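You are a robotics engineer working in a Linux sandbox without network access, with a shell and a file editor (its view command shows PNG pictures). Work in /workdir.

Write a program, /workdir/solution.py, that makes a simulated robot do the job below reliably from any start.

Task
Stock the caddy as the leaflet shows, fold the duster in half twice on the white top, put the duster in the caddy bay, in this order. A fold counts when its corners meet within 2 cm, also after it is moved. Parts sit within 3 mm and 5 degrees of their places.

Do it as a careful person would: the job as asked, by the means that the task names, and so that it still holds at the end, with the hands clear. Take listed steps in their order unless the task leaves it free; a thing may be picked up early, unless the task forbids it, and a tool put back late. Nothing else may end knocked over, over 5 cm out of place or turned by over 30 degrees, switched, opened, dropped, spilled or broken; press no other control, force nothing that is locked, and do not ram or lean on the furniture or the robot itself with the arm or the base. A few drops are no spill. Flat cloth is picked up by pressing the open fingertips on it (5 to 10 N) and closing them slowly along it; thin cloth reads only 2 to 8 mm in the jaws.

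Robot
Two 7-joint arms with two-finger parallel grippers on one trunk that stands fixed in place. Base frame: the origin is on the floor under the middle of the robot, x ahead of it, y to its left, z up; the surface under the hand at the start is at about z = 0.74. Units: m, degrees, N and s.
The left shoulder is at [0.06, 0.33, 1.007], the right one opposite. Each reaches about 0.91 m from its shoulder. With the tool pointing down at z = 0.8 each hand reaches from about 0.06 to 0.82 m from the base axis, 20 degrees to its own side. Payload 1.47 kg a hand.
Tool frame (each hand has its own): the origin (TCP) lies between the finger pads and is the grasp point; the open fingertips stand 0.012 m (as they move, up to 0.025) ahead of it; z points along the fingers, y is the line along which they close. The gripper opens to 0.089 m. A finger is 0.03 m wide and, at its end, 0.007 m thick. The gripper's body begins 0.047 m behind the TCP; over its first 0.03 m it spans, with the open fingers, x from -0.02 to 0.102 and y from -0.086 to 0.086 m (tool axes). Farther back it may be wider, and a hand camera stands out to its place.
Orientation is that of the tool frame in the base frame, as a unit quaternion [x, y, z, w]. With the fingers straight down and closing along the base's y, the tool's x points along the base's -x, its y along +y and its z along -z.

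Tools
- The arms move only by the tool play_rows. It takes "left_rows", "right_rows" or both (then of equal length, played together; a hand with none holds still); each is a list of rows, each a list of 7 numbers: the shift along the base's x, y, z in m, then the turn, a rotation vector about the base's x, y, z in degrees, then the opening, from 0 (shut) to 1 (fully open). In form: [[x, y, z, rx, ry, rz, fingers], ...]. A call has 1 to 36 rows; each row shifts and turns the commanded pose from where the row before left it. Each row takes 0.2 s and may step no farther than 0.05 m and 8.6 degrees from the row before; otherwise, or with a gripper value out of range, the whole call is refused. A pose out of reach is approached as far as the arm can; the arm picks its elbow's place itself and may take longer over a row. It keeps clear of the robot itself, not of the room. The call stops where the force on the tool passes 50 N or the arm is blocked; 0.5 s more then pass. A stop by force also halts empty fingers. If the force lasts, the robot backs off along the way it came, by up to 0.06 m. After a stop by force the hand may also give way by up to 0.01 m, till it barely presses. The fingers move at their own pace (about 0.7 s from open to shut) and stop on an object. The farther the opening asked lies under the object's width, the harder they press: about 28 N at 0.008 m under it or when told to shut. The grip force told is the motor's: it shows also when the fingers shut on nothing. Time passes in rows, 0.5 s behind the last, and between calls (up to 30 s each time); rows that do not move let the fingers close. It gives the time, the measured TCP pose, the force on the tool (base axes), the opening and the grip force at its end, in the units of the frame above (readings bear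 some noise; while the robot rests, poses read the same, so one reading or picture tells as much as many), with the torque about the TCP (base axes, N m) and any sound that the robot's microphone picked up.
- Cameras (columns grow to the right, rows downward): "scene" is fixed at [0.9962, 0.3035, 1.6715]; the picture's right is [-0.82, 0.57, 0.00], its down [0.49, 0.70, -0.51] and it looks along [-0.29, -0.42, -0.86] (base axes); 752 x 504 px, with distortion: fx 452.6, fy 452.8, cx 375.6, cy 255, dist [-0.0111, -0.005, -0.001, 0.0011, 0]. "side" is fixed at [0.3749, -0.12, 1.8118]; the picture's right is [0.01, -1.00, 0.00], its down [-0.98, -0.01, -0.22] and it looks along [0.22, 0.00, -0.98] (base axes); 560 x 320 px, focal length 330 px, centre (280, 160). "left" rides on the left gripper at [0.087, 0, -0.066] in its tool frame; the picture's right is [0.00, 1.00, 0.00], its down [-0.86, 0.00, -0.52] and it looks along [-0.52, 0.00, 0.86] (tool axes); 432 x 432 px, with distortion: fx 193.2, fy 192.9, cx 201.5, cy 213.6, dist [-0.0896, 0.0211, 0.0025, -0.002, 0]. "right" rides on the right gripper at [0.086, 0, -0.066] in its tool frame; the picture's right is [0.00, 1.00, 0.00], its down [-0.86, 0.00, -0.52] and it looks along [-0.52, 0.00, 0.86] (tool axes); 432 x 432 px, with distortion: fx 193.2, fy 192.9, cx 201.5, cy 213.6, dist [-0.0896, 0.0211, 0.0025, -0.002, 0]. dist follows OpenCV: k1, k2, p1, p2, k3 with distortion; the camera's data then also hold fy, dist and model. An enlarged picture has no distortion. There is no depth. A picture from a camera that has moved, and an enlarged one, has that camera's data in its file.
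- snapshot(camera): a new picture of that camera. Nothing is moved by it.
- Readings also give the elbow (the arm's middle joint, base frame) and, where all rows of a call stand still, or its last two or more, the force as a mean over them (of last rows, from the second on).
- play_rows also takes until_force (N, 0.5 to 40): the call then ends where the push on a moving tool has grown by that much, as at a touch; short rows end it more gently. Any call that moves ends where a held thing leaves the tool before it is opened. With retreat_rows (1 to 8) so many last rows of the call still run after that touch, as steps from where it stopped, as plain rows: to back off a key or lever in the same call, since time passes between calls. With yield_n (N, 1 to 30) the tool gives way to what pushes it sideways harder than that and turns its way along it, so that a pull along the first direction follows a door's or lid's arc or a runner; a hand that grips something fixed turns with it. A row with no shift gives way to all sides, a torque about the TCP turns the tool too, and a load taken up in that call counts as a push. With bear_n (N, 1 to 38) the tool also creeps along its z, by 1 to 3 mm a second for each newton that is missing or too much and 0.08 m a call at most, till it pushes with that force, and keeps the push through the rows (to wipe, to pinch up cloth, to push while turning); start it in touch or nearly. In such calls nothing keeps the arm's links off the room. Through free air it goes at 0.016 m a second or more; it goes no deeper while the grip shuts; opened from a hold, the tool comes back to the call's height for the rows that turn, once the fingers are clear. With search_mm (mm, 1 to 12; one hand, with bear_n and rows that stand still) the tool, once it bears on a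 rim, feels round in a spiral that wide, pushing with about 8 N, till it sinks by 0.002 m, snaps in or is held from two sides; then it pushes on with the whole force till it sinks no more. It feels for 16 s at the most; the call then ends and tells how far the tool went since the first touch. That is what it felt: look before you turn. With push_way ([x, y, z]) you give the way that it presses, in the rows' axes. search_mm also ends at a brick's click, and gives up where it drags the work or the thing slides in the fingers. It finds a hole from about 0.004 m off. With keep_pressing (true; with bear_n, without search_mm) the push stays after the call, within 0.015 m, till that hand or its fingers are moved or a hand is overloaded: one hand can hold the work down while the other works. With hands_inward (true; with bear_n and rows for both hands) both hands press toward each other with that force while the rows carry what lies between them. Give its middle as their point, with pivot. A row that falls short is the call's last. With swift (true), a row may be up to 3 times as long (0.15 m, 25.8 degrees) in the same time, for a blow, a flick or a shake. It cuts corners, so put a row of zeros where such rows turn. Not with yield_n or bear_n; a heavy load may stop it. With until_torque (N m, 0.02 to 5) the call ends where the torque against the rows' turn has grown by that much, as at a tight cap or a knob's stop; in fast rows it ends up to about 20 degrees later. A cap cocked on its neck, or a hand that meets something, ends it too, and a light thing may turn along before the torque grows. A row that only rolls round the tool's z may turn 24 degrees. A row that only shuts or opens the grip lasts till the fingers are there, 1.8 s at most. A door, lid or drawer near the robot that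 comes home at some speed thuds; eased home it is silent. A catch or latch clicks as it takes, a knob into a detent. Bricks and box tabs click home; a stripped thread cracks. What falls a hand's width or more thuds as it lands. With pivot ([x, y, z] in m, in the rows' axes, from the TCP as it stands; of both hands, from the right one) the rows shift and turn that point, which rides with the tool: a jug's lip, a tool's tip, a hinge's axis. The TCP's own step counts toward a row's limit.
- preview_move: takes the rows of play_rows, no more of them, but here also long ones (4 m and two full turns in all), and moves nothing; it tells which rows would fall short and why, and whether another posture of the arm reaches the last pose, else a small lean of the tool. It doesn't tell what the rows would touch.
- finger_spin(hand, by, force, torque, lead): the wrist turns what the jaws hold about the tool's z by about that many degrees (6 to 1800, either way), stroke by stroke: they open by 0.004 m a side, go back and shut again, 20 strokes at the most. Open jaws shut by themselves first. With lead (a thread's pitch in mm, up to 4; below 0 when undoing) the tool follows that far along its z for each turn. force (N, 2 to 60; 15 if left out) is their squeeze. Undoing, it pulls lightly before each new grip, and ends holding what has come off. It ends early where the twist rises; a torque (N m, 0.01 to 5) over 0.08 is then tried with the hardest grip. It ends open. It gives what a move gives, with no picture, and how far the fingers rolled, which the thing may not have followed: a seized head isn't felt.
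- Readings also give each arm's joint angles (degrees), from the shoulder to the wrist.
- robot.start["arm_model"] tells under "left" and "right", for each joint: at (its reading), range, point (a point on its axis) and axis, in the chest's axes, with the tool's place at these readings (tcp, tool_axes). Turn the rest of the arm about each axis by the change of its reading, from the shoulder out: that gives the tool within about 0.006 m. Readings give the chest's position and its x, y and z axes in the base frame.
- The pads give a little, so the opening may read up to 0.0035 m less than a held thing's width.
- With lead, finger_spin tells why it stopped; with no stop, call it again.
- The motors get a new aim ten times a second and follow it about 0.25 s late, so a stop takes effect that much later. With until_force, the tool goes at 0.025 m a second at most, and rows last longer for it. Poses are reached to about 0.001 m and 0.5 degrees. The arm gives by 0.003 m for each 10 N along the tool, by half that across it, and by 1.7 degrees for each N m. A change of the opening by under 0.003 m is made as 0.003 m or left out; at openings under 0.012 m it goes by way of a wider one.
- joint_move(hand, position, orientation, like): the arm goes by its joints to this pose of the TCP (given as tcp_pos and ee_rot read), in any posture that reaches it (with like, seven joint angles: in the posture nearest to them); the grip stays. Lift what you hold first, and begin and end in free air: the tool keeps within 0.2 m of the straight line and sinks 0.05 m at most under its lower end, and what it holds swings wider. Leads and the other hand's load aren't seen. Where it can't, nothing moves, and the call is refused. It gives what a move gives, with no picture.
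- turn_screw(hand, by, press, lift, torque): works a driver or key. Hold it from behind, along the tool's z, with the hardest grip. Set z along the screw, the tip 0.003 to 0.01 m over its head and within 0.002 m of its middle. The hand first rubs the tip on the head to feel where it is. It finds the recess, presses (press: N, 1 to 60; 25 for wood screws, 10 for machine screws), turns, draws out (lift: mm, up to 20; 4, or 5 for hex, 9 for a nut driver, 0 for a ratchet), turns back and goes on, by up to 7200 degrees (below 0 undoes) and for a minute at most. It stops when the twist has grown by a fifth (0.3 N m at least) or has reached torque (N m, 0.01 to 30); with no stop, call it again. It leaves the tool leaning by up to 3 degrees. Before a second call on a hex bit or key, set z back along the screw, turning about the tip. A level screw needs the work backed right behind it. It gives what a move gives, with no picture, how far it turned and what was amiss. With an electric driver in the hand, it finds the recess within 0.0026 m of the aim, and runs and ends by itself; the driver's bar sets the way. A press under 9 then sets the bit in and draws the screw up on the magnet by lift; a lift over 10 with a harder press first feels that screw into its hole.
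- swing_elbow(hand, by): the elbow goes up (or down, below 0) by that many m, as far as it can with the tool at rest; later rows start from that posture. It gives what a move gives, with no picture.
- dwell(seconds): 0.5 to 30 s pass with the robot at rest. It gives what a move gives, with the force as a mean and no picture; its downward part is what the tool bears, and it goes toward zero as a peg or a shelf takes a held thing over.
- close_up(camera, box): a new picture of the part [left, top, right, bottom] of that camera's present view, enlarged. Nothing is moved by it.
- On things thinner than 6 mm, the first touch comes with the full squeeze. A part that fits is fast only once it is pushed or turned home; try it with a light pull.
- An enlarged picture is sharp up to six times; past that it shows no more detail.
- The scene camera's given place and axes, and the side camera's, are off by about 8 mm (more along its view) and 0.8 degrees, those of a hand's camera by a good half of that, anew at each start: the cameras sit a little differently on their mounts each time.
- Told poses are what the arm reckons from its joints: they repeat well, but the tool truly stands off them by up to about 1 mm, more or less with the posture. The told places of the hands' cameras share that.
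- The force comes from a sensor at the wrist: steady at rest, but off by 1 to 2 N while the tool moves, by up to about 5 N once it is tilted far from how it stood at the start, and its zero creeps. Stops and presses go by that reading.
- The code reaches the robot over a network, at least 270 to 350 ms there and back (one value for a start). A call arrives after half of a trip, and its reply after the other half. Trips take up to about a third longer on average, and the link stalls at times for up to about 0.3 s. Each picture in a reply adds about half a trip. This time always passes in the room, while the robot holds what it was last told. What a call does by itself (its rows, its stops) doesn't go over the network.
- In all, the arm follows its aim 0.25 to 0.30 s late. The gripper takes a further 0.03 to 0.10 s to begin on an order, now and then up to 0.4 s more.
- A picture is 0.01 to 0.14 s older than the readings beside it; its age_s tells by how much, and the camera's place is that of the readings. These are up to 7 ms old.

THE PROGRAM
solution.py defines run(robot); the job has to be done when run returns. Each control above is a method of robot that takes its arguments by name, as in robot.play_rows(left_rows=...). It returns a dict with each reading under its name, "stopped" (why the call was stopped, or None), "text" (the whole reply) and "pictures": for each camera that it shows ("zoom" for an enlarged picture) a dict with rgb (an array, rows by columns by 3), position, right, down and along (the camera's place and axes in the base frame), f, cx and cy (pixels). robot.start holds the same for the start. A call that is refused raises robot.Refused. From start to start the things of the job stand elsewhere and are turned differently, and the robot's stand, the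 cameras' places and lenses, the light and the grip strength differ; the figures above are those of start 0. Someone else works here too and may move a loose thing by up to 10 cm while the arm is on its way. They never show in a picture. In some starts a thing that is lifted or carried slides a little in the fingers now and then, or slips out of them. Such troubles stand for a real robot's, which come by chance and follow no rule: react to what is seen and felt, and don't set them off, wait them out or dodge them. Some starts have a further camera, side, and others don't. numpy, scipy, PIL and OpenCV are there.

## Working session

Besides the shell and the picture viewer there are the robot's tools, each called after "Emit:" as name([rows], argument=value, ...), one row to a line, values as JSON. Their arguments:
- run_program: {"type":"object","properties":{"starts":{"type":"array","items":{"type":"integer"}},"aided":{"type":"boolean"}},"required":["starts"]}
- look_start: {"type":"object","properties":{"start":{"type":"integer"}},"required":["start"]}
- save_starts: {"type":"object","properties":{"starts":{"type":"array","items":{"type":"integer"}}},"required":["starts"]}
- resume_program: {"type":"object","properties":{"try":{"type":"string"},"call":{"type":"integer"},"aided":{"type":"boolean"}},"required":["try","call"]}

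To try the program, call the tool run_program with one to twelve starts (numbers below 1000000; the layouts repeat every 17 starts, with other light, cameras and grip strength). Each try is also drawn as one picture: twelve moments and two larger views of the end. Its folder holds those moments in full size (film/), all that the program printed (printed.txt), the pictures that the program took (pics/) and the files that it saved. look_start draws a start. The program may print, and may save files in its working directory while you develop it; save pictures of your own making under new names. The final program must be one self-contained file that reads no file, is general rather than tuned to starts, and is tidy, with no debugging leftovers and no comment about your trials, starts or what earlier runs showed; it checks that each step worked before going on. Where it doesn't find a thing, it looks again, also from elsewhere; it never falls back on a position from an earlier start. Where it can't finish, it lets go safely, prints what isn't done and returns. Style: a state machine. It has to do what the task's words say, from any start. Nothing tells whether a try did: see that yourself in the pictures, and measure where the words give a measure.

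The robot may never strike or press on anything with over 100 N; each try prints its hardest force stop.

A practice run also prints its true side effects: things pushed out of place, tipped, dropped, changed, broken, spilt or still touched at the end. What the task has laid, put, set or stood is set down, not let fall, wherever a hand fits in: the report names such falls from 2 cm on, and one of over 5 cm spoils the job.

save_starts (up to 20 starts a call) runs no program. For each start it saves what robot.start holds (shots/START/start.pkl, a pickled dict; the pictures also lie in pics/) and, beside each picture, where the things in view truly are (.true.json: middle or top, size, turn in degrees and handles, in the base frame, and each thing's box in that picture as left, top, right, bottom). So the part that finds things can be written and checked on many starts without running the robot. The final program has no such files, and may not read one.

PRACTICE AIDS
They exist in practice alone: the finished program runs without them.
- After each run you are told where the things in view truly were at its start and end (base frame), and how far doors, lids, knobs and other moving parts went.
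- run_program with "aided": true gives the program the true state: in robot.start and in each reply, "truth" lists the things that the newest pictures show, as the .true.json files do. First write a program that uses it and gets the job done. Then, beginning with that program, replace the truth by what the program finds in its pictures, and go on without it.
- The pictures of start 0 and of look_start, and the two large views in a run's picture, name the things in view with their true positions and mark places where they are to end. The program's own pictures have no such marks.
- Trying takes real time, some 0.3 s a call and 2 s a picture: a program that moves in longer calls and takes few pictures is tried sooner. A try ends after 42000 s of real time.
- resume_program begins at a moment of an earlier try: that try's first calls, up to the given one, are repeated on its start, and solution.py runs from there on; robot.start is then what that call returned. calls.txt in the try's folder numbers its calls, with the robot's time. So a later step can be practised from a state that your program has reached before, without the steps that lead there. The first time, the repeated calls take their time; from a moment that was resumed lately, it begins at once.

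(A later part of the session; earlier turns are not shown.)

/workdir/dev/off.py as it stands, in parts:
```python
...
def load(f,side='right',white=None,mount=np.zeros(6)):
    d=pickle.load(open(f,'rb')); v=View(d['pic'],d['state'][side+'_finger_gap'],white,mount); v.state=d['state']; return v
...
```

```bash
cd /workdir/dev; cat stock.py
```

```text
# ---------------------------------------------------------------- what is on the top

Grip = collections.namedtuple("Grip", "tcp yaw lean gap width")


class Bench:
    """What is known of the top and the things on it."""

    def __init__(self, rig):
        self.rig = rig
        self.top, self.front = 0.74, None
        self.caddy, self.hand = None, "right"
        self.parts, self.seated, self.duster = [], set(), []

    def park(self, side):
        place = np.array([0.46, 0.33 * OUTWARD[side], self.top + 0.34])
        if math.dist(self.rig.pos(side), place) > 0.01:
            self.rig.swing(side, place, tool_axes(0, LEAN))

    def rise(self, side, height):
        here = self.rig.pos(side)
        if here[2] < self.top + height - 0.003:
            self.rig.go(side, (at_height(here, self.top + height),))

    def travel(self, tcp, axes, gap=None, side=None):
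        self.rig.travel(side or self.hand, tcp, axes, gap, self.top + 0.19)

    def look_down(self, eye, yaw, at):
        """A picture of the points `at` by the working hand, from the place `eye` or as near to it as the arm gets."""
        rig, side = self.rig, self.hand
        poses = [eye_pose(eye - back * heading(rig.azimuth(side, eye)), yaw, lean)
                 for back in np.arange(0, 0.4, 0.02) for lean in (LEAN, 40)]
        self.rise(side, 0.11)
        self.travel(*next(pose for pose in poses if rig.slack(side, *pose) > 0.005), FULL_GAP)
        return rig.look(side, at)

    def find_caddy(self):
        rig, views = self.rig, []
        for side in SIDES:
            self.rise(side, 0.2)
            self.park(side)
            rig.grip(side, FULL_GAP)
            views.append(rig.look(side))
        for x, y in ((0.6, -0.35), (0.6, 0.35), (0.6, 0.0), (None, None)):
            self.caddy = find_caddy(views, self.top)
            if self.caddy is not None:
                self.hand = "left" if self.caddy.origin[1] > 0 else "right"
                return
            if x is not None:
                side = "left" if y > 0 else "right"
                rig.go(side, ([x, y, self.top + 0.3], tool_axes(0, LEAN)))
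                views.append(rig.look(side))
                self.park(side)
        raise Trouble("the caddy was not found")

    def block_corners(self):
        return self.caddy.world([[a, b, 0] for a in (-0.09, 0.035) for b in (-0.135, 0.135)])

    def calibrate(self):
        """Learns how the working hand's camera sits, and the top's height, from several views of the block."""
        rig, side, views = self.rig, self.hand, []
        for distance, yaw, lean in ((0.21, 0, 30), (0.21, 45, 30), (0.25, 50, 48), (0.19, 0, 18), (0.21, -45, 30),
                                    (0.25, -50, 48)):
            pose = aim_pose(self.caddy.origin, distance, self.caddy.yaw + yaw, lean)
            if rig.slack(side, *pose) > 0:
                self.travel(*pose)
                views.append(rig.look(side, self.block_corners()))
        if len(views) < 3:
            raise Trouble("the caddy is out of reach")
        rough, _, _ = fit_caddy(views[:1], self.caddy, np.zeros(6))
        caddy, mount, share = fit_caddy(views, rough, np.zeros(6), True, reaches=(0.014, 0.01, 0.005, 0.0025, 0.0015))
        note("calibrated", caddy.origin, caddy.yaw, mount, share)
        if share < 0.6:
            raise Trouble("the caddy's edges were not made out")
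        self.caddy, rig.mount[side], self.top = caddy, mount, caddy.origin[2] - Caddy.BLOCK

    def track_caddy(self, view, others=()):
        """Brings the caddy's pose up to date from a view of its block. Tells whether the edges fit."""
        filled = [index for kind, index in self.seated if kind is CAPACITOR]
        for reaches in ((0.004, 0.002, 0.0015), (0.012, 0.006, 0.003, 0.0015)):
            view.hide([p.hull(0.002) for p in (*self.stocked(), *others)])
            caddy, _, share = fit_caddy([view], self.caddy, self.rig.mount[self.hand], filled=filled, reaches=reaches)
            view.hide([])
            note("caddy", caddy.origin, caddy.yaw, share)
            if share > 0.62:
                self.caddy = caddy
                return True
        return False

    def relocate_caddy(self):
        """Finds the caddy anew from high above."""
        views = []
        for aside in (0.0, 0.12, -0.12):
            eye = self.caddy.world([-0.16, aside, 0.3])
            views.append(self.look_down(eye, 0, around(at_height(eye, self.top) + [0.06, 0, 0], 0.3)))
            if self.track_caddy(views[-1]):
                return
            self.caddy = find_caddy(views, self.top) or self.caddy
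            if self.track_caddy(views[-1]):
                return

    def seat(self, kind, index):
        """A part as it sits in its place."""
        if kind is CAPACITOR:
            return Part(kind, self.caddy.world([0, index * Caddy.PITCH, kind.pin]))
        return Part(kind, self.caddy.world([Caddy.PIN_ROW, index * Caddy.PITCH, 0]))

    def stocked(self):
        return [self.seat(*place) for place in self.seated]

    def levels(self):
        """The heights at which a loose part may rest, each with the test for where that can be."""
        def free_block(xy):
            ok = self.caddy.on_block(xy, 0.005)
            for part in self.stocked():
                ok &= np.linalg.norm(xy - part.foot[:2], axis=-1) > 0.022
            return ok

        def free_top(xy):
            reach = np.linalg.norm(xy - self.rig.shoulder[self.hand][:2], axis=-1)
            return (self.caddy.distance(xy) > 0.008) & (self.inland(xy) > 0.004) & (reach < 0.89)

        return [(self.top, free_top),
                (self.top + Caddy.FLOOR, lambda xy: self.caddy.in_bay(xy, 0.008)), (self.top + Caddy.BLOCK, free_block)]

    def level_of(self, part):
        return min(self.levels(), key=lambda level: abs(level[0] - part.level))

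    def inland(self, points):
        """How far points lie behind the top's near edge."""
        return points[..., 0] - self.front[0] - self.front[1] * points[..., 1]

    def detect(self, views, low, high, level, allowed, close=False):
        """What looks like a part on a level, standing or lying."""
        standing = find_parts(views, low, high, level, allowed, 0.001 if close else 0.0015)
        for view in views:
            view.hide([] if close else [p.hull(0.002) for p in self.stocked() + standing if p.score > 0.88])
        lying = find_lying(views, low, high, level, allowed, *((0.001, 5) if close else (0.002, 10)))
        for view in views:
            view.hide([])
        return standing + lying

    def survey(self, wide):
        """Finds the loose parts beside the caddy; if `wide`, also farther off and on the caddy."""
        out, views = OUTWARD[self.hand], []
        eyes = [(0.66, 0.2), (0.66, 0.0), (0.56, 0.1)]
        if wide:
            eyes += [(0.58, -0.16), (0.8, 0.08), (0.8, 0.36), (0.7, 0.56), (0.6, 0.38)]
        for x, y in eyes:
            eye = np.array([x, y * out, self.top + 0.33])
            views.append(self.look_down(eye, 0, at_height(eye, self.top) + [[0.3, 0, 0], [-0.15, 0.24, 0], [-0.15, -0.24, 0]]))
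        self.front = self.front or find_front(views, self.top)
        half = 0.55 if wide else 0.36
        low, high = [self.front[0] - 0.04, 0.1 * out - half], [0.97, 0.1 * out + half]
        finds = [p for level in self.levels()[:3 if wide else 1] for p in self.detect(views, low, high, *level)]
        self.parts = apart([p for p in finds if p.score > 0.6], lambda p: p.score - 0.2 * p.lying)
        plan = Plan(low, high, 0.012)
        yellow = plan.mean(views, self.top + 0.01, lambda view: view.yellow > 0.17)[0] > 0.6
        heights = np.minimum(ndimage.distance_transform_edt(yellow) * plan.step, 0.065)
        self.duster = [solid(xy, self.top + z, 0.008) for xy, z in zip(plan.xy[yellow], heights[yellow])]
        note("survey", self.front, len(self.duster), [(p.kind.name, p.middle.round(3).tolist(), p.lying and round(bearing_of(p.axis)), round(float(p.score), 2)) for p in self.parts])

    def close_look(self, part, yaw):
        """Looks at a part and its neighbours from right above. Gives the part as seen, or None if it is not there."""
        view = self.look_down(at_height(part.middle, self.top + 0.215) - 0.01 * heading(yaw), yaw,
                              around(at_height(part.middle, part.level + 0.03), 0.085))
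        finds = self.detect([view], part.middle - 0.075, part.middle + 0.075, *self.level_of(part), True)
        fits = [verified(p, view) for p in finds]
        fresh = apart([p for p in fits if p.score > 0.6])
        note("close look", [(p.kind.name, p.middle.round(4).tolist(), p.lying and round(bearing_of(p.axis)), round(float(p.score), 2)) for p in fits])
        fresh = [p.reversed() if p.lying and p.axis @ part.axis < 0 else p for p in fresh]
        self.parts = fresh + [p for p in self.parts if p is not part and all(math.dist(p.middle[:2], q.middle[:2]) > (
            0.04 if p.lying or q.lying else 0.02) for q in fresh)]
        same = [p for p in fresh if p.kind is part.kind and math.dist(p.middle[:2], part.middle[:2]) < 0.025]
        return same[0] if same else None

    def solids(self, near, skip=None):
        """The things in the way around a place."""
        things = [p.solid() for p in self.parts + self.stocked() if p is not skip] + self.duster
        return np.array(self.caddy.solids() + [s for s in things if math.dist(s[:2], near[:2]) < 0.18])

    def slab(self):
        """The top itself, as a solid."""
        ahead = -math.degrees(math.atan(self.front[1]))
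        return solid([self.front[0], 0, 0] + heading(ahead), self.top, 0.0, (1.0, 2.0), ahead)

    def best_grip(self, part, grips):
        """Of (grip, merit) pairs, the one that is best when room for the hand counts too; with its merit."""
        solids, best = self.solids(part.middle, part), (None, -np.inf)
        for grip, merit in grips:
            axes = tool_axes(grip.yaw, grip.lean)
            if merit + 0.006 < best[1] or abs(wrap(grip.yaw - self.rig.azimuth(self.hand, grip.tcp))) > 105:
                continue
            if min(self.rig.slack(self.hand, grip.tcp + up * UP, axes) for up in (0, 0.06)) > 0.008:
                room = room_among(solids, grip.tcp + hand_points(grip.gap) @ axes.T)
                if room > 0.0005 and merit + min(room, 0.006) > best[1]:
                    best = grip, merit + min(room, 0.006)
        return best

    def upright_grips(self, part):
        """Grips with the fingers' lowest corners beside a standing part, as deep as its kind is gripped."""
        kind, straight = part.kind, self.rig.azimuth(self.hand, part.foot)
        for lean, play, yaw in itertools.product((LEAN, 40, 50), (0.006, 0.0035, 0.002), straight + np.arange(-100, 101, 5)):
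            corner = tool_axes(yaw, lean) @ [-0.0142, 0, tip_length(2 * kind.radius) - 0.0005]
            tcp = part.foot + (kind.height - kind.grip_depth) * UP + (lean - 45) * 0.0002 * heading(yaw) - corner
            merit = 0.6 * play - 0.00002 * abs(yaw - (straight + self.caddy.yaw) / 2) - 0.0003 * (lean - LEAN)
            yield Grip(tcp, yaw, lean, 2 * (kind.radius + play), 2 * kind.radius), merit

    def lying_grip(self, part, quarter, lean, shift, play):
        """A grip on a lying part, across it or by its ends, with the fingers just clear of what it lies on."""
        yaw = bearing_of(part.axis) + 90 * quarter
        axes, width = tool_axes(yaw, lean), part.kind.height if quarter % 2 else 2 * part.kind.radius
        tcp = part.middle + shift * heading(yaw)
        lowest = (tcp + hand_points(width) @ axes.T)[:, 2].min()
        return Grip(tcp + axes[:, 2] * (part.level + 0.003 - lowest) / axes[2, 2], yaw, lean, width + 2 * play, width)

    def lying_grips(self, part):
        for quarter, lean, shift, play in itertools.product(range(4), (0, LEAN, 45), (0, 0.005, -0.005, -0.01), (0.007, 0.004)):
            yield self.lying_grip(part, quarter, lean, shift, play), 0.6 * play - 0.2 * abs(shift) - 0.001 * (quarter % 2)

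    def righting_grips(self, part):
        """Grips from straight above, near the upper end, that let a quarter turn stand the part up."""
        return [(self.lying_grip(part, 0, 0, 0.0075, play), 0.6 * play) for play in (0.007, 0.004)]

    def pressing_grips(self, part, way):
        """Poses with the shut fingertips on top of a part."""
        top = at_height(part.middle, part.hull()[:, 2].max())
        for lean, shift, yaw in itertools.product((0, 15, 30), (0.0, 0.005), range(-120, 121, 10)):
            tcp = top + shift * way - tool_axes(yaw, lean) @ [-0.012 * (lean > 0), 0, tip_length(0.0)]
            yield Grip(tcp, yaw, lean, 0.0, 0.0), -0.0002 * lean - 0.3 * shift - 0.00001 * abs(yaw)

    def way_out(self, part, distance):
        """The way in which a part gains most room if it is slid that far."""
        solids, allowed = self.solids(part.middle, part), self.level_of(part)[1]
        solids = solids[solids[:, 2] > part.level + 0.004]

        def room(way):
            path = at_height(part.middle, -1.0) + np.linspace(0.25, 1, 4)[:, None] * distance * way
            return offsets_from(solids, path)[0].min(0).sum() - (~allowed(path[:, :2])).sum()

        return max(spokes(16), key=room)

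    def free_spot(self, held, gap, poses, far):
        """Where a held part has most room. `poses` are (place, axes, merit); gives the tool's pose there."""
        best = (-np.inf, None, None)
        for place, axes, merit in poses:
            part = held.moved(np.zeros(3), axes)
            tcp = at_height(place - part.middle, self.top - part.level)
            if merit + far < best[0] or self.rig.slack(self.hand, tcp + 0.06 * UP, axes) < 0.015:
                continue
            solids = self.solids(place)
            hand = room_among(solids, tcp + hand_points(gap) @ axes.T)
            room = room_among(solids, at_height(tcp + part.middle, -1.0)[None]) - part.kind.radius
            if hand > 0.004 and room > 0.016 and merit + min(room, far) > best[0]:
                best = (merit + min(room, far), tcp, axes)
        if best[1] is None:
            raise Trouble("there is no room to set a part down")
        return best[1:]

    def open_places(self):
        middle = 0.1 if self.hand == "left" else -0.1
        places = Plan([self.front[0], middle - 0.2], [0.85, middle + 0.2], 0.02).at(self.top).reshape(-1, 3)
        reach = np.linalg.norm((places - self.rig.shoulder[self.hand])[:, :2], axis=1)
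        return places[(self.inland(places) > 0.06) & (self.caddy.distance(places) > 0.03) & (reach > 0.53) & (reach < 0.68)]


# ---------------------------------------------------------------- handling the parts

class Stocker:
    """Takes the loose parts, stands fallen ones up and sets them in their places."""

    CARRY = 0.072

    def __init__(self, bench):
        self.bench, self.rig = bench, bench.rig
        self.held, self.grip, self.taken_at = None, None, None

    @property
    def hand(self):
        return self.bench.hand

    def carried(self):
        return self.held.moved(self.rig.pos(self.hand), self.rig.axes(self.hand))

    def holds(self):
        return self.held is not None and -0.005 < self.rig.gap(self.hand) - self.grip.width < 0.003

    def take(self, part, grip):
        """Closes the fingers on a part, after a last look from just above it."""
        rig, bench, side = self.rig, self.bench, self.hand
        axes = tool_axes(grip.yaw, grip.lean)
        lowest = (grip.tcp + hand_points(grip.gap) @ axes.T)[:, 2].min()
        over = grip.tcp + (max(bench.top, part.level) + self.CARRY - 0.008 - lowest) * UP
        bench.travel(at_height(over, max(rig.pos(side)[2], over[2])), axes, grip.gap)
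        rig.go(side, (over, axes))
        view = rig.look(side, part.hull(0.011))
        seen = verified(part, view)
        note("last look", (seen.middle - part.middle) * 1000, seen.score)
        if seen.score < 0.4 or np.linalg.norm(seen.middle - part.middle) > 0.0025:
            raise Trouble("a part was no longer where it had been seen")
        if rig.go(side, (grip.tcp, axes), until_force=4):
            if rig.pos(side)[2] > grip.tcp[2] + 0.003:
                raise Trouble("the fingers met something on their way down")
            rig.go(side, (rig.pos(side) + 0.001 * UP,))
        rig.grip(side, grip.width - 0.01, 3)
        bench.parts = [p for p in bench.parts if p is not part]
        R = rig.axes(side)
        self.held, self.grip, self.taken_at = part.moved(-rig.pos(side) @ R, R.T), grip, part.middle
        self.held = self.held.moved([0, -self.held.middle[1], 0], np.eye(3))
        if not self.holds():
            raise Trouble("the fingers did not close on the part")

    def carry(self, tcp, axes):
        """Carries the held part to a pose or over it, no higher than the things on the way ask for."""
        rig, bench, side = self.rig, self.bench, self.hand
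        start, R = rig.pos(side), rig.axes(side)
        twist, shape = turn_between(R, axes), np.vstack([hand_points(self.grip.width), self.held.hull()])
        shares = np.linspace(0, 1, 1 + math.ceil(max(math.dist(start[:2], tcp[:2]) / 0.023, np.linalg.norm(twist) / 7, 1)))
        way = [(at_height(start + t * (tcp - start), 0.0), turn(t * twist) @ R) for t in shares]
        heights = []
        for place, turned in way:
            beside, above = offsets_from(np.vstack([bench.solids(place), bench.slab()]), place + shape @ turned.T)
            heights.append(0.019 - above[beside < 0.012].min(initial=start[2]))
        heights = np.maximum.accumulate(np.maximum(heights, start[2]))
        heights = np.r_[heights, [max(heights[-1], tcp[2])] * 2][2:]
        stopped = rig.go(side, *[(at_height(place, z), turned) for (place, turned), z in zip(way, heights)], speed=0.12)
        if not self.holds():
            raise Trouble("a part slipped out of the fingers")
        if stopped and stopped != SHORT:
            raise Trouble("the hand was stopped on its way")

    def let_go(self):
        self.rig.grip(self.hand, self.grip.width + 0.008)
        self.held = None
        self.bench.rise(self.hand, 0.125)

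    def set_down(self, tcp, axes):
        """Carries the held part over, lowers it until it touches and lets go."""
        rig, side = self.rig, self.hand
        self.carry(tcp, axes)
        if rig.go(side, (tcp + 0.01 * UP, axes), speed=0.1):
            raise Trouble("the free place was not reached")
        if not self.holds() or not rig.go(side, (tcp - 0.008 * UP, axes), until_force=3):
            raise Trouble("a part did not touch down")
        self.let_go()

    def put_aside(self):
        """Sets the held part down in a free place, the same way up as it was taken."""
        rig, side = self.rig, self.hand
        poses = [(place, tool_axes(rig.azimuth(side, place), self.grip.lean), 0.0) for place in self.bench.open_places()]
        self.set_down(*self.bench.free_spot(self.held, self.grip.width + 0.008, poses, 0.05))

    def choose(self, kind):
        """Of the parts of a kind, the one that is easiest to take, seen from close by. None if there is none."""
        bench = self.bench
        while any(p.kind is kind for p in bench.parts):
            plans = [(p, *bench.best_grip(p, [] if p.lying else bench.upright_grips(p))) for p in bench.parts if p.kind is kind]
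            part, grip, _ = max(plans, key=lambda plan: max(plan[2], -1.0) + 0.03 * min(plan[0].score, 0.8))
            part = bench.close_look(part, grip.yaw if grip else self.rig.azimuth(self.hand, part.middle))
            if part:
                return part
        return None

    def pick(self, part):
        """Takes a standing part. If the fingers have no room for that, only slides it free, and says no."""
        grip, _ = self.bench.best_grip(part, self.bench.upright_grips(part))
        note("pick", part.kind.name, grip and grip[1:])
        if grip:
            self.take(part, grip)
        else:
            self.slide_free(part)
        return bool(grip)

    def slide_free(self, part):
        """Presses the shut fingertips on a part and slides it to where it has more room."""
        rig, bench, side = self.rig, self.bench, self.hand
        way = bench.way_out(part, 0.04)
        grip, _ = bench.best_grip(part, bench.pressing_grips(part, way))
        note("slide", part.middle, way, grip)
        if not grip:
            raise Trouble(f"a {part.kind.name} is where it cannot be taken")
        bench.travel(at_height(grip.tcp, bench.top + 0.11), tool_axes(grip.yaw, grip.lean), 0.0)
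        rig.go(side, (grip.tcp - 0.005 * UP,), until_force=3)
        if abs(rig.pos(side)[2] - grip.tcp[2]) < 0.004:
            rig.go(side, (rig.pos(side) + 0.04 * way,), speed=0.025, bear_n=4, push_way=DOWN)
        bench.rise(side, 0.125)

    def upper_end(self, part):
        """Turns what is known of a lying part so that its axis points to the end that belongs up."""
        rig, bench, side = self.rig, self.bench, self.hand
        yaw = rig.azimuth(side, part.middle)
        if part.kind is not CAPACITOR:
            return part if part.axis @ heading(yaw) > 0 else part.reversed()
        lean = 0.0
        for aside in (0.0, 0.1, -0.1):
            eye = at_height(part.middle, bench.top + 0.215) + aside * np.cross(part.axis, UP)
            lean += label_lean(part, bench.look_down(eye, yaw, part.hull(0.005)))
            note("label", lean)
            if abs(lean) > 6:
                break
        if abs(lean) < 1.5 and self.taken_at is not None:
            lean = (part.middle - self.taken_at) @ part.axis
        return part if lean >= 0 else part.reversed()

    def right(self, part):
        """Stands a fallen part up near the top's edge, or first lays it where that can be done."""
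        rig, bench, side = self.rig, self.bench, self.hand
        kind, bench.parts = part.kind, [p for p in bench.parts if p is not part]
        part = bench.close_look(self.upper_end(part), rig.azimuth(side, part.middle))
        if part is None or not part.lying:
            raise Trouble(f"the fallen {kind.name} was not found again")
        grip, _ = bench.best_grip(part, bench.righting_grips(part))
        note("right", part.middle, part.axis, grip)
        if grip:
            self.take(part, grip)
            places = [np.array([bench.front[0] + bench.front[1] * y + 0.032, y, 0]) for y in np.arange(-0.3, 0.3, 0.01)]
            ahead = -math.degrees(math.atan(bench.front[1]))
            poses = [(place, tool_axes(ahead, 90), -0.05 * abs(place[1])) for place in places if bench.caddy.distance(place) > 0.05]
            tcp, axes = bench.free_spot(self.held, grip.width + 0.008, poses, 0.04)
            self.carry(tcp + 0.02 * heading(ahead), tool_axes(ahead, 0))
            self.set_down(tcp, axes)
            rig.go(side, (at_height(tcp, bench.top + 0.19), tool_axes(ahead, LEAN)))
            return
        grip, _ = bench.best_grip(part, bench.lying_grips(part))
        note("shift", grip)
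        if not grip:
            return self.slide_free(part)
        self.take(part, grip)
        twist = bearing_of(part.axis) - grip.yaw
        turns = sorted(range(-90, 91, 30), key=lambda t: abs(wrap(t + twist)))[:2]
        poses = [(place, tool_axes(rig.azimuth(side, place) + t, grip.lean), -0.0002 * abs(wrap(t + twist)))
                 for place in bench.open_places() for t in turns]
        tcp, axes = bench.free_spot(self.held, grip.width + 0.008, poses, 0.05)
        self.taken_at = tcp + axes @ self.held.foot
        self.set_down(tcp, axes)

    def sight_held(self):
        """Looks how the held part sits in the fingers."""
        rig, side, part = self.rig, self.hand, self.carried()
        view = rig.look(side, part.hull(0.012))
        R, part = rig.axes(side), self.carried()
        for reaches in ((0.004, 0.002, 0.001), (0.008, 0.005, 0.003, 0.002, 0.001)):
            foot, axis, share = fit_part(part.kind, view, part.foot, R[:, 1], reaches)
            note("held", (foot - part.foot) * 1000, axis, share)
            if share > 0.6:
                self.held = Part(part.kind, foot, axis).moved(-rig.pos(side) @ R, R.T)
                return
        raise Trouble("the held part was not made out")

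    def press_home(self, home, axes):
        """Lowers the held part; where it catches on a rim, circles it under a light push. Tells whether it is home."""
        rig, side = self.rig, self.hand
        for radius in (0.0, 0.0008, 0.0016):
            if radius:
                middle = at_height(home, rig.pos(side)[2])
                rig.go(side, *[(p,) for p in (middle, *around(middle, radius), middle)], bear_n=7, push_way=DOWN)
            if rig.pos(side)[2] - home[2] > 0.0:
                rig.go(side, (at_height(rig.pos(side) if radius else home, home[2] - 0.006), axes), until_force=4)
            note("left", radius, (rig.pos(side) - home) * 1000, rig.force(side))
            if rig.pos(side)[2] - home[2] < 0.0015:
                return self.holds()
        return False

    def place(self, index):
        """Sets the held part in its place."""
        rig, bench, side, kind = self.rig, self.bench, self.hand, self.held.kind
        for _ in range(3):
            axes = tool_axes(bench.caddy.yaw, self.grip.lean)
            stand_off = at_height(bench.seat(kind, index).foot, bench.top + self.CARRY) - 0.028 * heading(bench.caddy.yaw)
            self.carry(stand_off - axes @ self.held.foot, axes)
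            if rig.flipped(side) or np.linalg.norm(self.carried().foot - stand_off) > 0.005:
                bench.travel(stand_off - axes @ self.held.foot, axes)
            if not bench.track_caddy(rig.look(side, bench.block_corners()), [self.carried()]):
                raise Trouble("the caddy was no longer where it had been seen")
            self.sight_held()
            seat = bench.seat(kind, index).foot
            tilt = np.degrees(np.cross(axes @ self.held.axis, UP))
            axes = tool_axes(bench.caddy.yaw, self.grip.lean)
            if np.linalg.norm(tilt) > 2.5:
                axes = turn(tilt) @ axes
            home = seat - axes @ self.held.foot
            rig.go(side, (home + (bench.top + self.CARRY - seat[2]) * UP, axes), (home + (abs(kind.pin) + 0.006) * UP,), speed=0.12)
            if self.press_home(home, axes):
                self.let_go()
                bench.seated.add((kind, index))
                return
        raise Trouble(f"a {kind.name} would not go into its place")

    def check(self):
        """Looks over the block and strikes out the places whose part is not seen in them."""
        bench = self.bench
        views = [bench.look_down(bench.caddy.world([-0.04, y, 0.21]), bench.caddy.yaw, bench.block_corners())
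                 for y in (0.05, -0.05)]
        if not bench.track_caddy(views[-1]):
            raise Trouble("the caddy was no longer where it had been seen")
        for kind, index in list(bench.seated):
            seat, view = bench.seat(kind, index), views[index < 0]
            sunk = max(-kind.pin, 0.0)
            foot, _, share = fit_part(kind._replace(height=kind.height - sunk) if sunk else kind, view, seat.foot + sunk * UP)
            note("check", kind.name, index, (foot - seat.foot) * 1000, share)
            if share < 0.3 or math.dist(foot[:2], seat.foot[:2]) > 0.004:
                bench.seated.discard((kind, index))
```

```bash
cd /workdir/dev; cat ll; cat dbg.py | head -80; ls ../runs/045_start30 | head; head -c 1500 ../runs/045_start30/calls.txt; grep -n -i "force\|leant\|blocked" ../runs/045_start30/printed.txt | cut -c1-260 | head -40
```

```text
#!/bin/bash
# compact log
cat $(ls -d /workdir/runs/$1 /workdir/runs/$1* 2>/dev/null | head -1)/log.txt | sed -E 's/ J\[[^]]*\]//g; s/ +/ /g; s/(\.[0-9]{3})[0-9]+/\1/g; s/play_ t/t/; s/\], \[/][/g; s/\b0\././g; s/, /,/g' | grep -E "${2:-.}" | cut -c1-${3:-190}


import pickle, os, traceback
np.set_printoptions(precision=4, suppress=True, linewidth=250)
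T0 = time.time()
LOG = open('log.txt', 'a')
DBG = dict(pic=0, call=0, truth=None, rig=None)
def note(*a):
    print('  #', *[round(float(x), 4) if isinstance(x, (float, np.floating)) else x for x in a], file=LOG, flush=True)
def duster():
    for t in DBG['truth'] or []:
        if t['name'] == 'duster':
            return t
_call, _look = Rig.call, Rig.look
def call(self, name, **kw):
    DBG['rig'] = self
    try:
        r = _call(self, name, **kw)
    except Exception as e:
        print('REFUSED', name, e, file=LOG, flush=True); DBG['call'] += 1
        raise
    DBG['call'] += 1
    if r.get('truth'): DBG['truth'] = r['truth']
    if r.get('pictures'):
        DBG['pic'] = DBG['call']
        p = dict(list(r['pictures'].values())[0]); os.makedirs('c', exist_ok=True)
        cv2.imwrite('c/%03d.png' % DBG['pic'], p.pop('rgb')[:, :, ::-1], [cv2.IMWRITE_PNG_COMPRESSION, 1]); pickle.dump(p, open('c/%03d.pkl' % DBG['pic'], 'wb'))
    else:
        s = self.state
        hs = [h for h in SIDES if h + '_rows' in kw or kw.get('hand') == h] or SIDES
        ex = [l[:170] for l in r['text'].split('\n') if not l.startswith(('time_s', 'left_', 'right_', 'chest', 'stops so far')) and 'joints allow' not in l and 'changed by as much' not in l]
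        print(DBG['call'], name[:5], 't%s/%.0f' % (s['time_s'], time.time() - T0), *['|%s%s F%s g%.1f/%.0f J%s' % (h[0], self.pos(h), self.force(h), 1e3 * self.gap(h), s[h + '_grasp_force'], np.round(s[h + '_joint angles']).astype(int).tolist()) for h in hs], 'TOUCH' if 'changed by as much' in r['text'] else '', ex or '', file=LOG, flush=True)
    return r
def look(self, side, at=None):
    v = _look(self, side, at)
    pickle.dump(dict(gap=v.gap, white=v.white, mount=self.mount[side], side=side, truth=DBG['truth'], state={k: x for k, x in self.state.items() if k not in ('pictures', 'arm_model', 'text')}), open('c/m%03d.pkl' % DBG['pic'], 'wb'))
    d = duster()
    print(DBG['call'], 'pic', side, (d['own_corners'], d['lies_open']) if d and DBG.get('cloth') else '', file=LOG, flush=True)
    return v
Rig.call, Rig.look = call, look
def scene(rig, cam='scene', box=None):
    rig.call('close_up', camera=cam, box=box) if box else rig.call('snapshot', camera=cam)
    d = duster()
    print(DBG['call'], 'pic', cam, (d['own_corners'], d['lies_open']) if d else '', file=LOG, flush=True)
c
calls.txt
film
film.png
log.txt
pics
printed.txt
solution.py
start.pkl
1 2.4 s joint_move
2 3.7 s play_rows
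3 4.1 s snapshot
4 8.3 s joint_move
5 9.6 s play_rows
6 10.0 s snapshot
7 14.2 s play_rows
8 14.6 s close_up
9 17.1 s play_rows
10 17.5 s close_up
11 20.0 s play_rows
12 20.4 s close_up
13 23.1 s play_rows
14 23.5 s close_up
15 26.8 s play_rows
16 27.1 s close_up
17 29.7 s play_rows
18 30.1 s close_up
19 32.8 s play_rows
20 33.2 s close_up
21 35.4 s play_rows
22 35.8 s close_up
23 38.5 s play_rows
24 38.9 s close_up
25 44.5 s play_rows
26 44.9 s close_up
27 47.7 s play_rows
28 49.0 s play_rows
29 49.3 s close_up
30 51.8 s play_rows
31 53.7 s play_rows
32 58.7 s play_rows
33 59.9 s play_rows
34 60.2 s close_up
35 60.9 s close_up
36 62.9 s play_rows
37 65.3 s play_rows
38 66.8 s play_rows
39 68.3 s play_rows
40 70.2 s play_rows
41 70.6 s close_up
42 73.1 s play_rows
43 74.3 s play_rows
44 74.6 s close_up
45 77.1 s play_rows
46 79.0 s play_rows
47 82.0 s play_rows
48 83.2 s play_rows
49 83.5 s close_up
50 84.1 s close_up
51 86.0 s play_rows
52 88.5 s play_rows
53 90.1 s play_rows
54 91.4 s play_rows
55 95.2 s play_rows
56 95.6 s close_up
57 98.9 s play_rows
58 100.2 s play_rows
59 100.6 s close_up
60 103.1 s play_rows
61 105.4 s play_rows
62 111.5 s play_rows
63 112.6 s play_rows
64 113.0 s close_up
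65 113.5 s close_up
66 115.5 s play_rows
67 118.0 s play_rows
68 119.6 s play_rows
69 121.1 s play_rows
70 123.8 s play_rows
71 124.2 s close_up
72 126.8 s play_rows
73 128.0 s play_rows
74 128.5 s close_up
75 130.9 s play_rows
76 133.1 s play_row
```

```bash
cd /workdir/dev; L=../runs/045_start30/log.txt; head -5 $L | cut -c1-420; echo ...; grep -n -i "leant\|blocked\|passed\|force" $L | cut -c1-330 | head -30; cat ../runs/045_start30/printed.txt | head -30
```

```text
  # STATE FIND_CADDY 0.0
1 joint t2.4/2 |l[0.5113 0.2627 1.0842] F[-0.7  0.1  0.2] g88.8/0 J[74, -37, -56, 120, -24, 63, -77]  ['the left forearm leant on something, up to 39 N', 'stopped (left hand): the arm was blocked; the commanded pose is now the measured one']
2 play_ t3.7/3 |l[0.5118 0.2627 1.0841] F[-0.6  0.2  0.3] g88.8/0 J[74, -37, -56, 120, -24, 63, -77]  
3 pic left 
4 joint t8.3/6 |r[ 0.4605 -0.3311  1.0808] F[ 0.   0.  -0.1] g88.8/0 J[7, -38, -5, 143, -6, 46, 5]  
...
2:1 joint t2.4/2 |l[0.5113 0.2627 1.0842] F[-0.7  0.1  0.2] g88.8/0 J[74, -37, -56, 120, -24, 63, -77]  ['the left forearm leant on something, up to 39 N', 'stopped (left hand): the arm was blocked; the commanded pose is now the measured one']
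25:23 play_ t38.5/29 |r[ 0.5182 -0.0987  0.9693] F[0. 0. 0.] g88.8/0 J[66, -7, -35, 132, -37, 33, 58]  ['the left forearm leant on something, up to 5 N']
45:36 play_ t62.9/65 |r[ 0.8537 -0.2797  0.8337] F[ 0.3 -0.1 -0.5] g26.7/26 J[4, 57, 0, 64, -5, 29, 8]  ['the left forearm leant on something, up to 6 N']
46:37 play_ t65.3/67 |r[ 0.8539 -0.2796  0.8067] F[ 0.3 -0.1  0.5] g26.7/26 J[4, 60, 0, 64, -5, 26, 7] TOUCH ['the left forearm leant on something, up to 6 N']
48:38 play_ t66.8/69 |r[ 0.8538 -0.2796  0.8067] F[0.2 0.  0.1] g34.3/0 J[4, 60, 0, 64, -5, 26, 7]  ['the left forearm leant on something, up to 6 N']
49:39 play_ t68.3/70 |r[ 0.8534 -0.2796  0.8644] F[0.3 0.  0.2] g34.3/0 J[4, 54, 1, 65, -5, 31, 7]  ['the left forearm leant on something, up to 9 N']
51:40 play_ t70.2/72 |r[ 0.7064 -0.1928  0.8547] F[ 0.3 -0.3 -0.2] g88.8/0 J[14, 29, -2, 110, -9, 11, 14]  ['the left forearm leant on something, up to 10 N']
55:42 play_ t73.1/75 |r[ 0.7553 -0.1858  0.8547] F[0.3 0.  0.4] g39.2/0 J[12, 37, 0, 96, -8, 17, 12]  ['the left forearm leant on something, up to 9 N']
56:43 play_ t74.3/76 |r[ 0.7551 -0.1857  0.8321] F[0.5 0.1 0.1] g39.2/0 J[13, 40, -1, 96, -8, 14, 13]  ['the left forearm leant on something, up to 10 N']
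59:45 play_ t77.1/78 |r[ 0.7551 -0.1864  0.7996] F[0.2 0.1 0.2] g39.2/0 J[13, 43, -1, 96, -8, 11, 13]  ['the left forearm leant on something, up to 9 N']
60:46 play_ t79.0/80 |r[ 0.7549 -0.1865  0.7997] F[0.1 0.1 0.3] g26.7/25 J[13, 43, -1, 96, -8, 11, 13]  ['the left forearm leant on something, up to 9 N']
61:47 play_ t82.0/83 |r[ 0.8253 -0.3251  0.8768] F[ 0.3  0.6 -0.4] g26.7/26 J[-1, 46, 2, 77, -3, 27, 2]  ['the left forearm leant on something, up to 10 N']
62:48 play_ t83.2/84 |r[ 0.8266 -0.3284  0.8716] F[ 0.1 -0.2 -0.3] g26.7/26 J[-2, 47, 3, 77, -3, 27, 1]  ['the left forearm leant on something, up to 10 N']
67:51 play_ t86.0/87 |r[ 0.8542 -0.3283  0.8349] F[ 0.   0.1 -0.2] g26.7/26 J[-1, 56, 2, 66, -3, 28, 2]  ['the left forearm leant on something, up to 9 N']
68:52 play_ t88.5/89 |r[ 0.8543 -0.3278  0.8057] F[-0.1 -0.1  0.5] g26.7/26 J[-1, 59, 2, 65, -3, 26, 2] TOUCH ['the left forearm leant on something, up to 9 N']
70:53 play_ t90.1/91 |r[ 0.8543 -0.3279  0.8056] F[ 0.1  0.  -0.1] g34.8/0 J[-1, 59, 2, 65, -3, 26, 2]  ['the left forearm leant on something, up to 9 N']
71:54 play_ t91.4/91 |r[ 0.8533 -0.3273  0.8648] F[ 0.4  0.  -0.2] g34.8/0 J[-1, 54, 2, 65, -3, 31, 2]  ['the left forearm leant on something, up to 10 N']
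73:55 play_ t95.2/94 |r[0.639  0.0485 0.8541] F[ 0.1 -0.1  0.2] g88.3/0 J[40, 35, -8, 100, -16, 18, 32]  ['the left forearm leant on something, up to 14 N']
77:57 play_ t98.9/97 |r[0.6843 0.0658 0.8537] F[ 0.2 -0.2  0. ] g38.3/0 J[37, 43, -4, 85, -13, 24, 28]  ['the left forearm leant on something, up to 10 N']
78:58 play_ t100.2/98 |r[0.6856 0.0648 0.8325] F[ 0.  -0.2 -0.2] g38.3/0 J[37, 45, -5, 85, -13, 21, 28]  ['the left forearm leant on something, up to 11 N']
81:60 play_ t103.1/100 |r[0.6849 0.0654 0.799 ] F[ 0.3  0.  -0.1] g38.3/0 J[38, 49, -6, 85, -14, 18, 30]  ['the left forearm leant on something, up to 10 N']
82:61 play_ t105.4/102 |r[0.6848 0.0653 0.7989] F[ 0.3 -0.2  0.1] g26.7/26 J[38, 49, -6, 85, -14, 18, 30]  ['the left forearm leant on something, up to 9 N']
83:62 play_ t111.5/108 |r[ 0.8259 -0.3766  0.8763] F[ 0.1  0.  -0.5] g26.7/27 J[-7, 46, 5, 77, -2, 27, -3]  ['the left forearm leant on something, up to 11 N']
84:63 play_ t112.6/109 |r[ 0.8261 -0.3742  0.8703] F[ 0.  -0.3 -0.5] g26.7/27 J[-7, 47, 5, 76, -2, 27, -3]  ['the left forearm leant on something, up to 11 N']
89:66 play_ t115.5/112 |r[ 0.8544 -0.3759  0.8338] F[ 0.1 -0.2 -0.4] g26.7/27 J[-6, 57, 4, 64, -3, 29, -3]  ['the left forearm leant on something, up to 11 N']
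90:67 play_ t118.0/115 |r[ 0.8539 -0.3758  0.805 ] F[-0.3  0.1  0. ] g26.7/27 J[-6, 60, 4, 65, -2, 25, -3] TOUCH ['the left forearm leant on something, up to 10 N']
92:68 play_ t119.6/116 |r[ 0.854  -0.3758  0.8049] F[ 0.2  0.  -0.3] g34.3/0 J[-6, 60, 4, 65, -2, 25, -3]  ['the left forearm leant on something, up to 11 N']
93:69 play_ t121.1/117 |r[ 0.8539 -0.3757  0.8651] F[ 0.3  0.1 -0.2] g34.3/0 J[-6, 54, 4, 65, -2, 31, -3]  ['the left forearm leant on something, up to 12 N']
95:70 play_ t123.8/119 |r[ 0.5902 -0.1588  0.8537] F[ 0.1 -0.1 -0.2] g88.3/0 J[34, 14, -18, 133, -20, 4, 31]  ['the left forearm leant on something, up to 17 N']
99:72 play_ t126.8/122 |r[ 0.6395 -0.1523  0.8532] F[ 0.3  0.  -0.1] g38.9/0 J[26, 21, -10, 122, -14, 8, 24]  ['the left forearm leant on something, up to 10 N']
OPEN_OUT: the hand's way was not free
OPEN_OUT: the hand's way was not free
OPEN_OUT: the hand's way was not free
OPEN_OUT: the hand's way was not free
OPEN_OUT: the hand's way was not free
OPEN_OUT: the hand's way was not free
OPEN_OUT: the hand's way was not free
OPEN_OUT: the hand's way was not free
OPEN_OUT: the hand's way was not free
OPEN_OUT: the hand's way was not free
FOLD_ONCE: the hands were stopped on their way
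OPEN_OUT: the hand's way was not free
OPEN_OUT: the hand's way was not free
OPEN_OUT: the hand's way was not free
OPEN_OUT: the hand's way was not free
OPEN_OUT: the hand's way was not free
Not done: the duster is not folded twice and in the bay.
```

View /workdir/runs/045_start30/film.png

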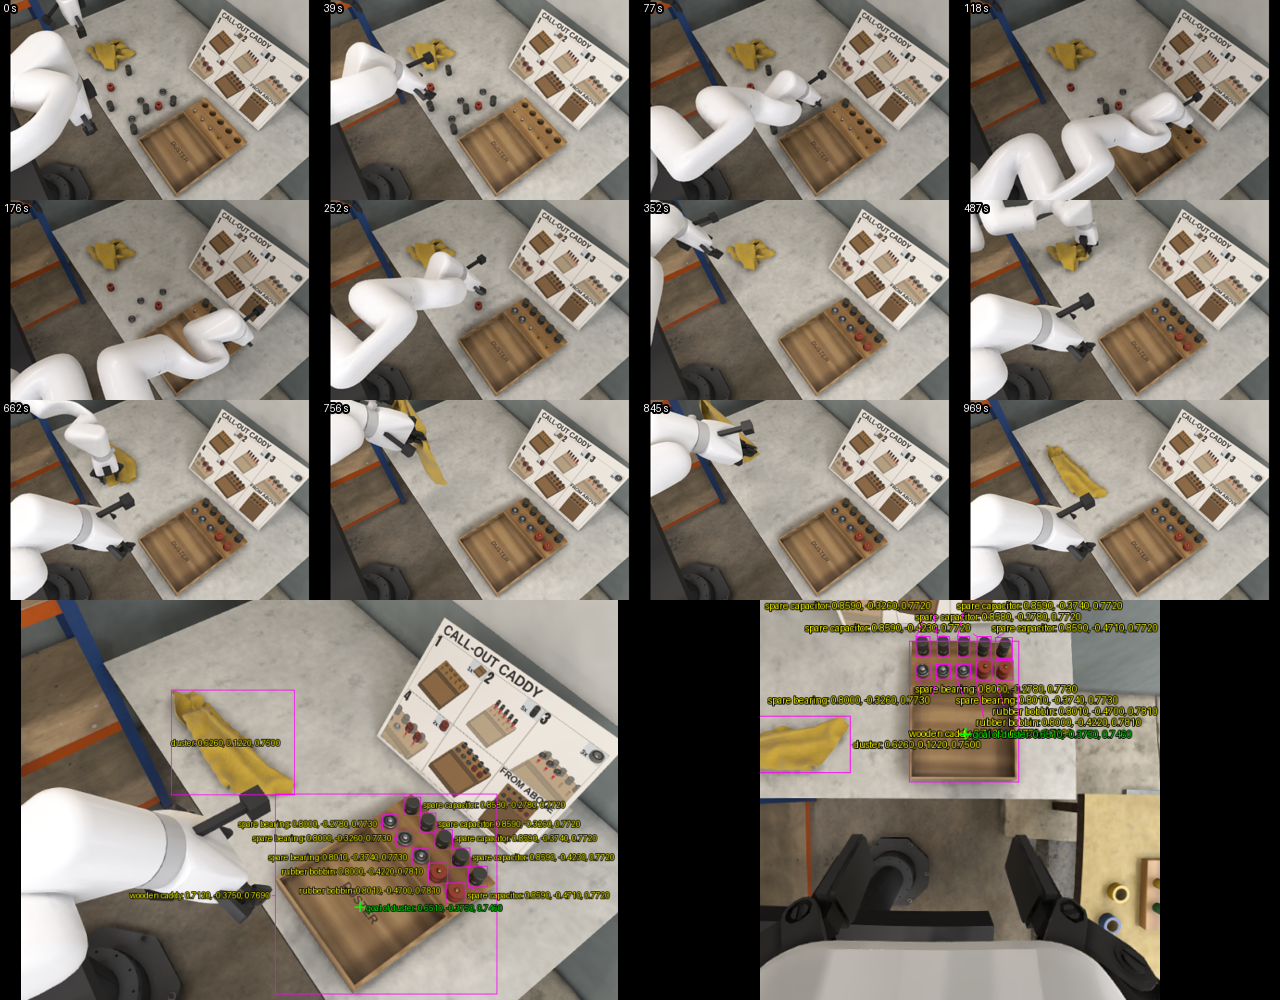

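```bash
cd /workdir/dev; ls ../runs/045_start30/film ../runs/045_start30/pics | head -30; grep -l -i "leant" ../runs/*/log.txt; ls ../shots | wc -l; python3 - <<'E'
import pickle
s=pickle.load(open('../runs/045_start30/start.pkl','rb'))
for k,v in s.items():
    if k not in('pictures','truth','text','arm_model'): print(k,v)
for k,p in s['pictures'].items(): print(k,p['position'],p['along'])
print(s['arm_model']['left'])
E
```

```text
../runs/045_start30/film:
00_0s.png
01_39s.png
02_77s.png
03_118s.png
04_176s.png
05_252s.png
06_352s.png
07_487s.png
08_662s.png
09_756s.png
10_845s.png
11_969s.png

../runs/045_start30/pics:
000_left.json
000_left.png
000_right.json
000_right.png
000_scene.json
000_scene.png
000_side.json
000_side.png
003_left.json
003_left.png
007_right.json
007_right.png
010_zoom.json
010_zoom.png
012_zoom.json
../runs/045_start30/log.txt
17
stopped None
time_s 0.0
left_tcp_pos [0.5606, 0.2053, 0.9824]
left_ee_rot [-0.001, 1.0, 0.0, 0.001]
left_force [0.0, 0.0, 0.0]
left_torque [0.0, 0.0, 0.0]
left_finger_gap 0.0888
left_grasp_force 0.0
left_joint angles [125.9, -35.8, -94.3, 102.3, -36.7, 77.4, -140.2]
left_elbow [0.2049, 0.4412, 1.242]
right_tcp_pos [0.4041, -0.2252, 1.0631]
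right_ee_rot [-0.001, 1.0, 0.0, 0.001]
right_force [0.0, 0.0, 0.0]
right_torque [0.0, 0.0, 0.0]
right_finger_gap 0.0888
right_grasp_force 0.0
right_joint angles [77.2, -36.5, -44.2, 122.6, -24.7, 85.7, -139.0]
right_elbow [0.0641, -0.4792, 1.265]
chest position [-0.0, -0.0001, 1.007]
chest axes [[1.0, 0.0, 0.0], [0.0, 1.0, 0.0], [0.0, 0.0, 1.0]]
scene [ 0.4008 -0.593   1.6453] [ 0.3045  0.4276 -0.8511]
right [ 0.3177 -0.2264  1.1297] [ 0.5193  0.0017 -0.8546]
left [0.4732 0.2053 1.0482] [ 5.201e-01  8.000e-04 -8.541e-01]
side [ 0.1403 -0.1089  2.0814] [ 0.3828 -0.0087 -0.9238]
{'at': [125.89, -35.76, -94.27, 102.35, -36.74, 77.42, -140.17], 'range': [[-175.0, 175.0], [-116.0, 118.0], [-175.0, 175.0], [-3.0, 181.0], [-175.0, 175.0], [-95.0, 178.0], [-175.0, 175.0]], 'point': [[0.06, 0.33, 0.0], [0.06, 0.33, 0.0], [0.1604, 0.4687, 0.2378], [0.2047, 0.4406, 0.2355], [0.5016, 0.2537, 0.2222], [0.5016, 0.2537, 0.2222], [0.5603, 0.2051, 0.1253]], 'axis': [[0.0, 0.0, -1.0], [0.8102, -0.5862, 0.0], [-0.3426, -0.4735, -0.8115], [0.414, 0.6993, -0.5828], [-0.7506, 0.6244, 0.216], [0.6398, 0.7685, 0.0015], [-0.0024, 0.0, 1.0]], 'slides': [False, False, False, False, False, False, False], 'tcp': [0.5606, 0.2051, -0.0245], 'tool_axes': [[-1.0, -0.0009, -0.0024], [-0.0009, 1.0, 0.0], [0.0024, 0.0, -1.0]]}
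```

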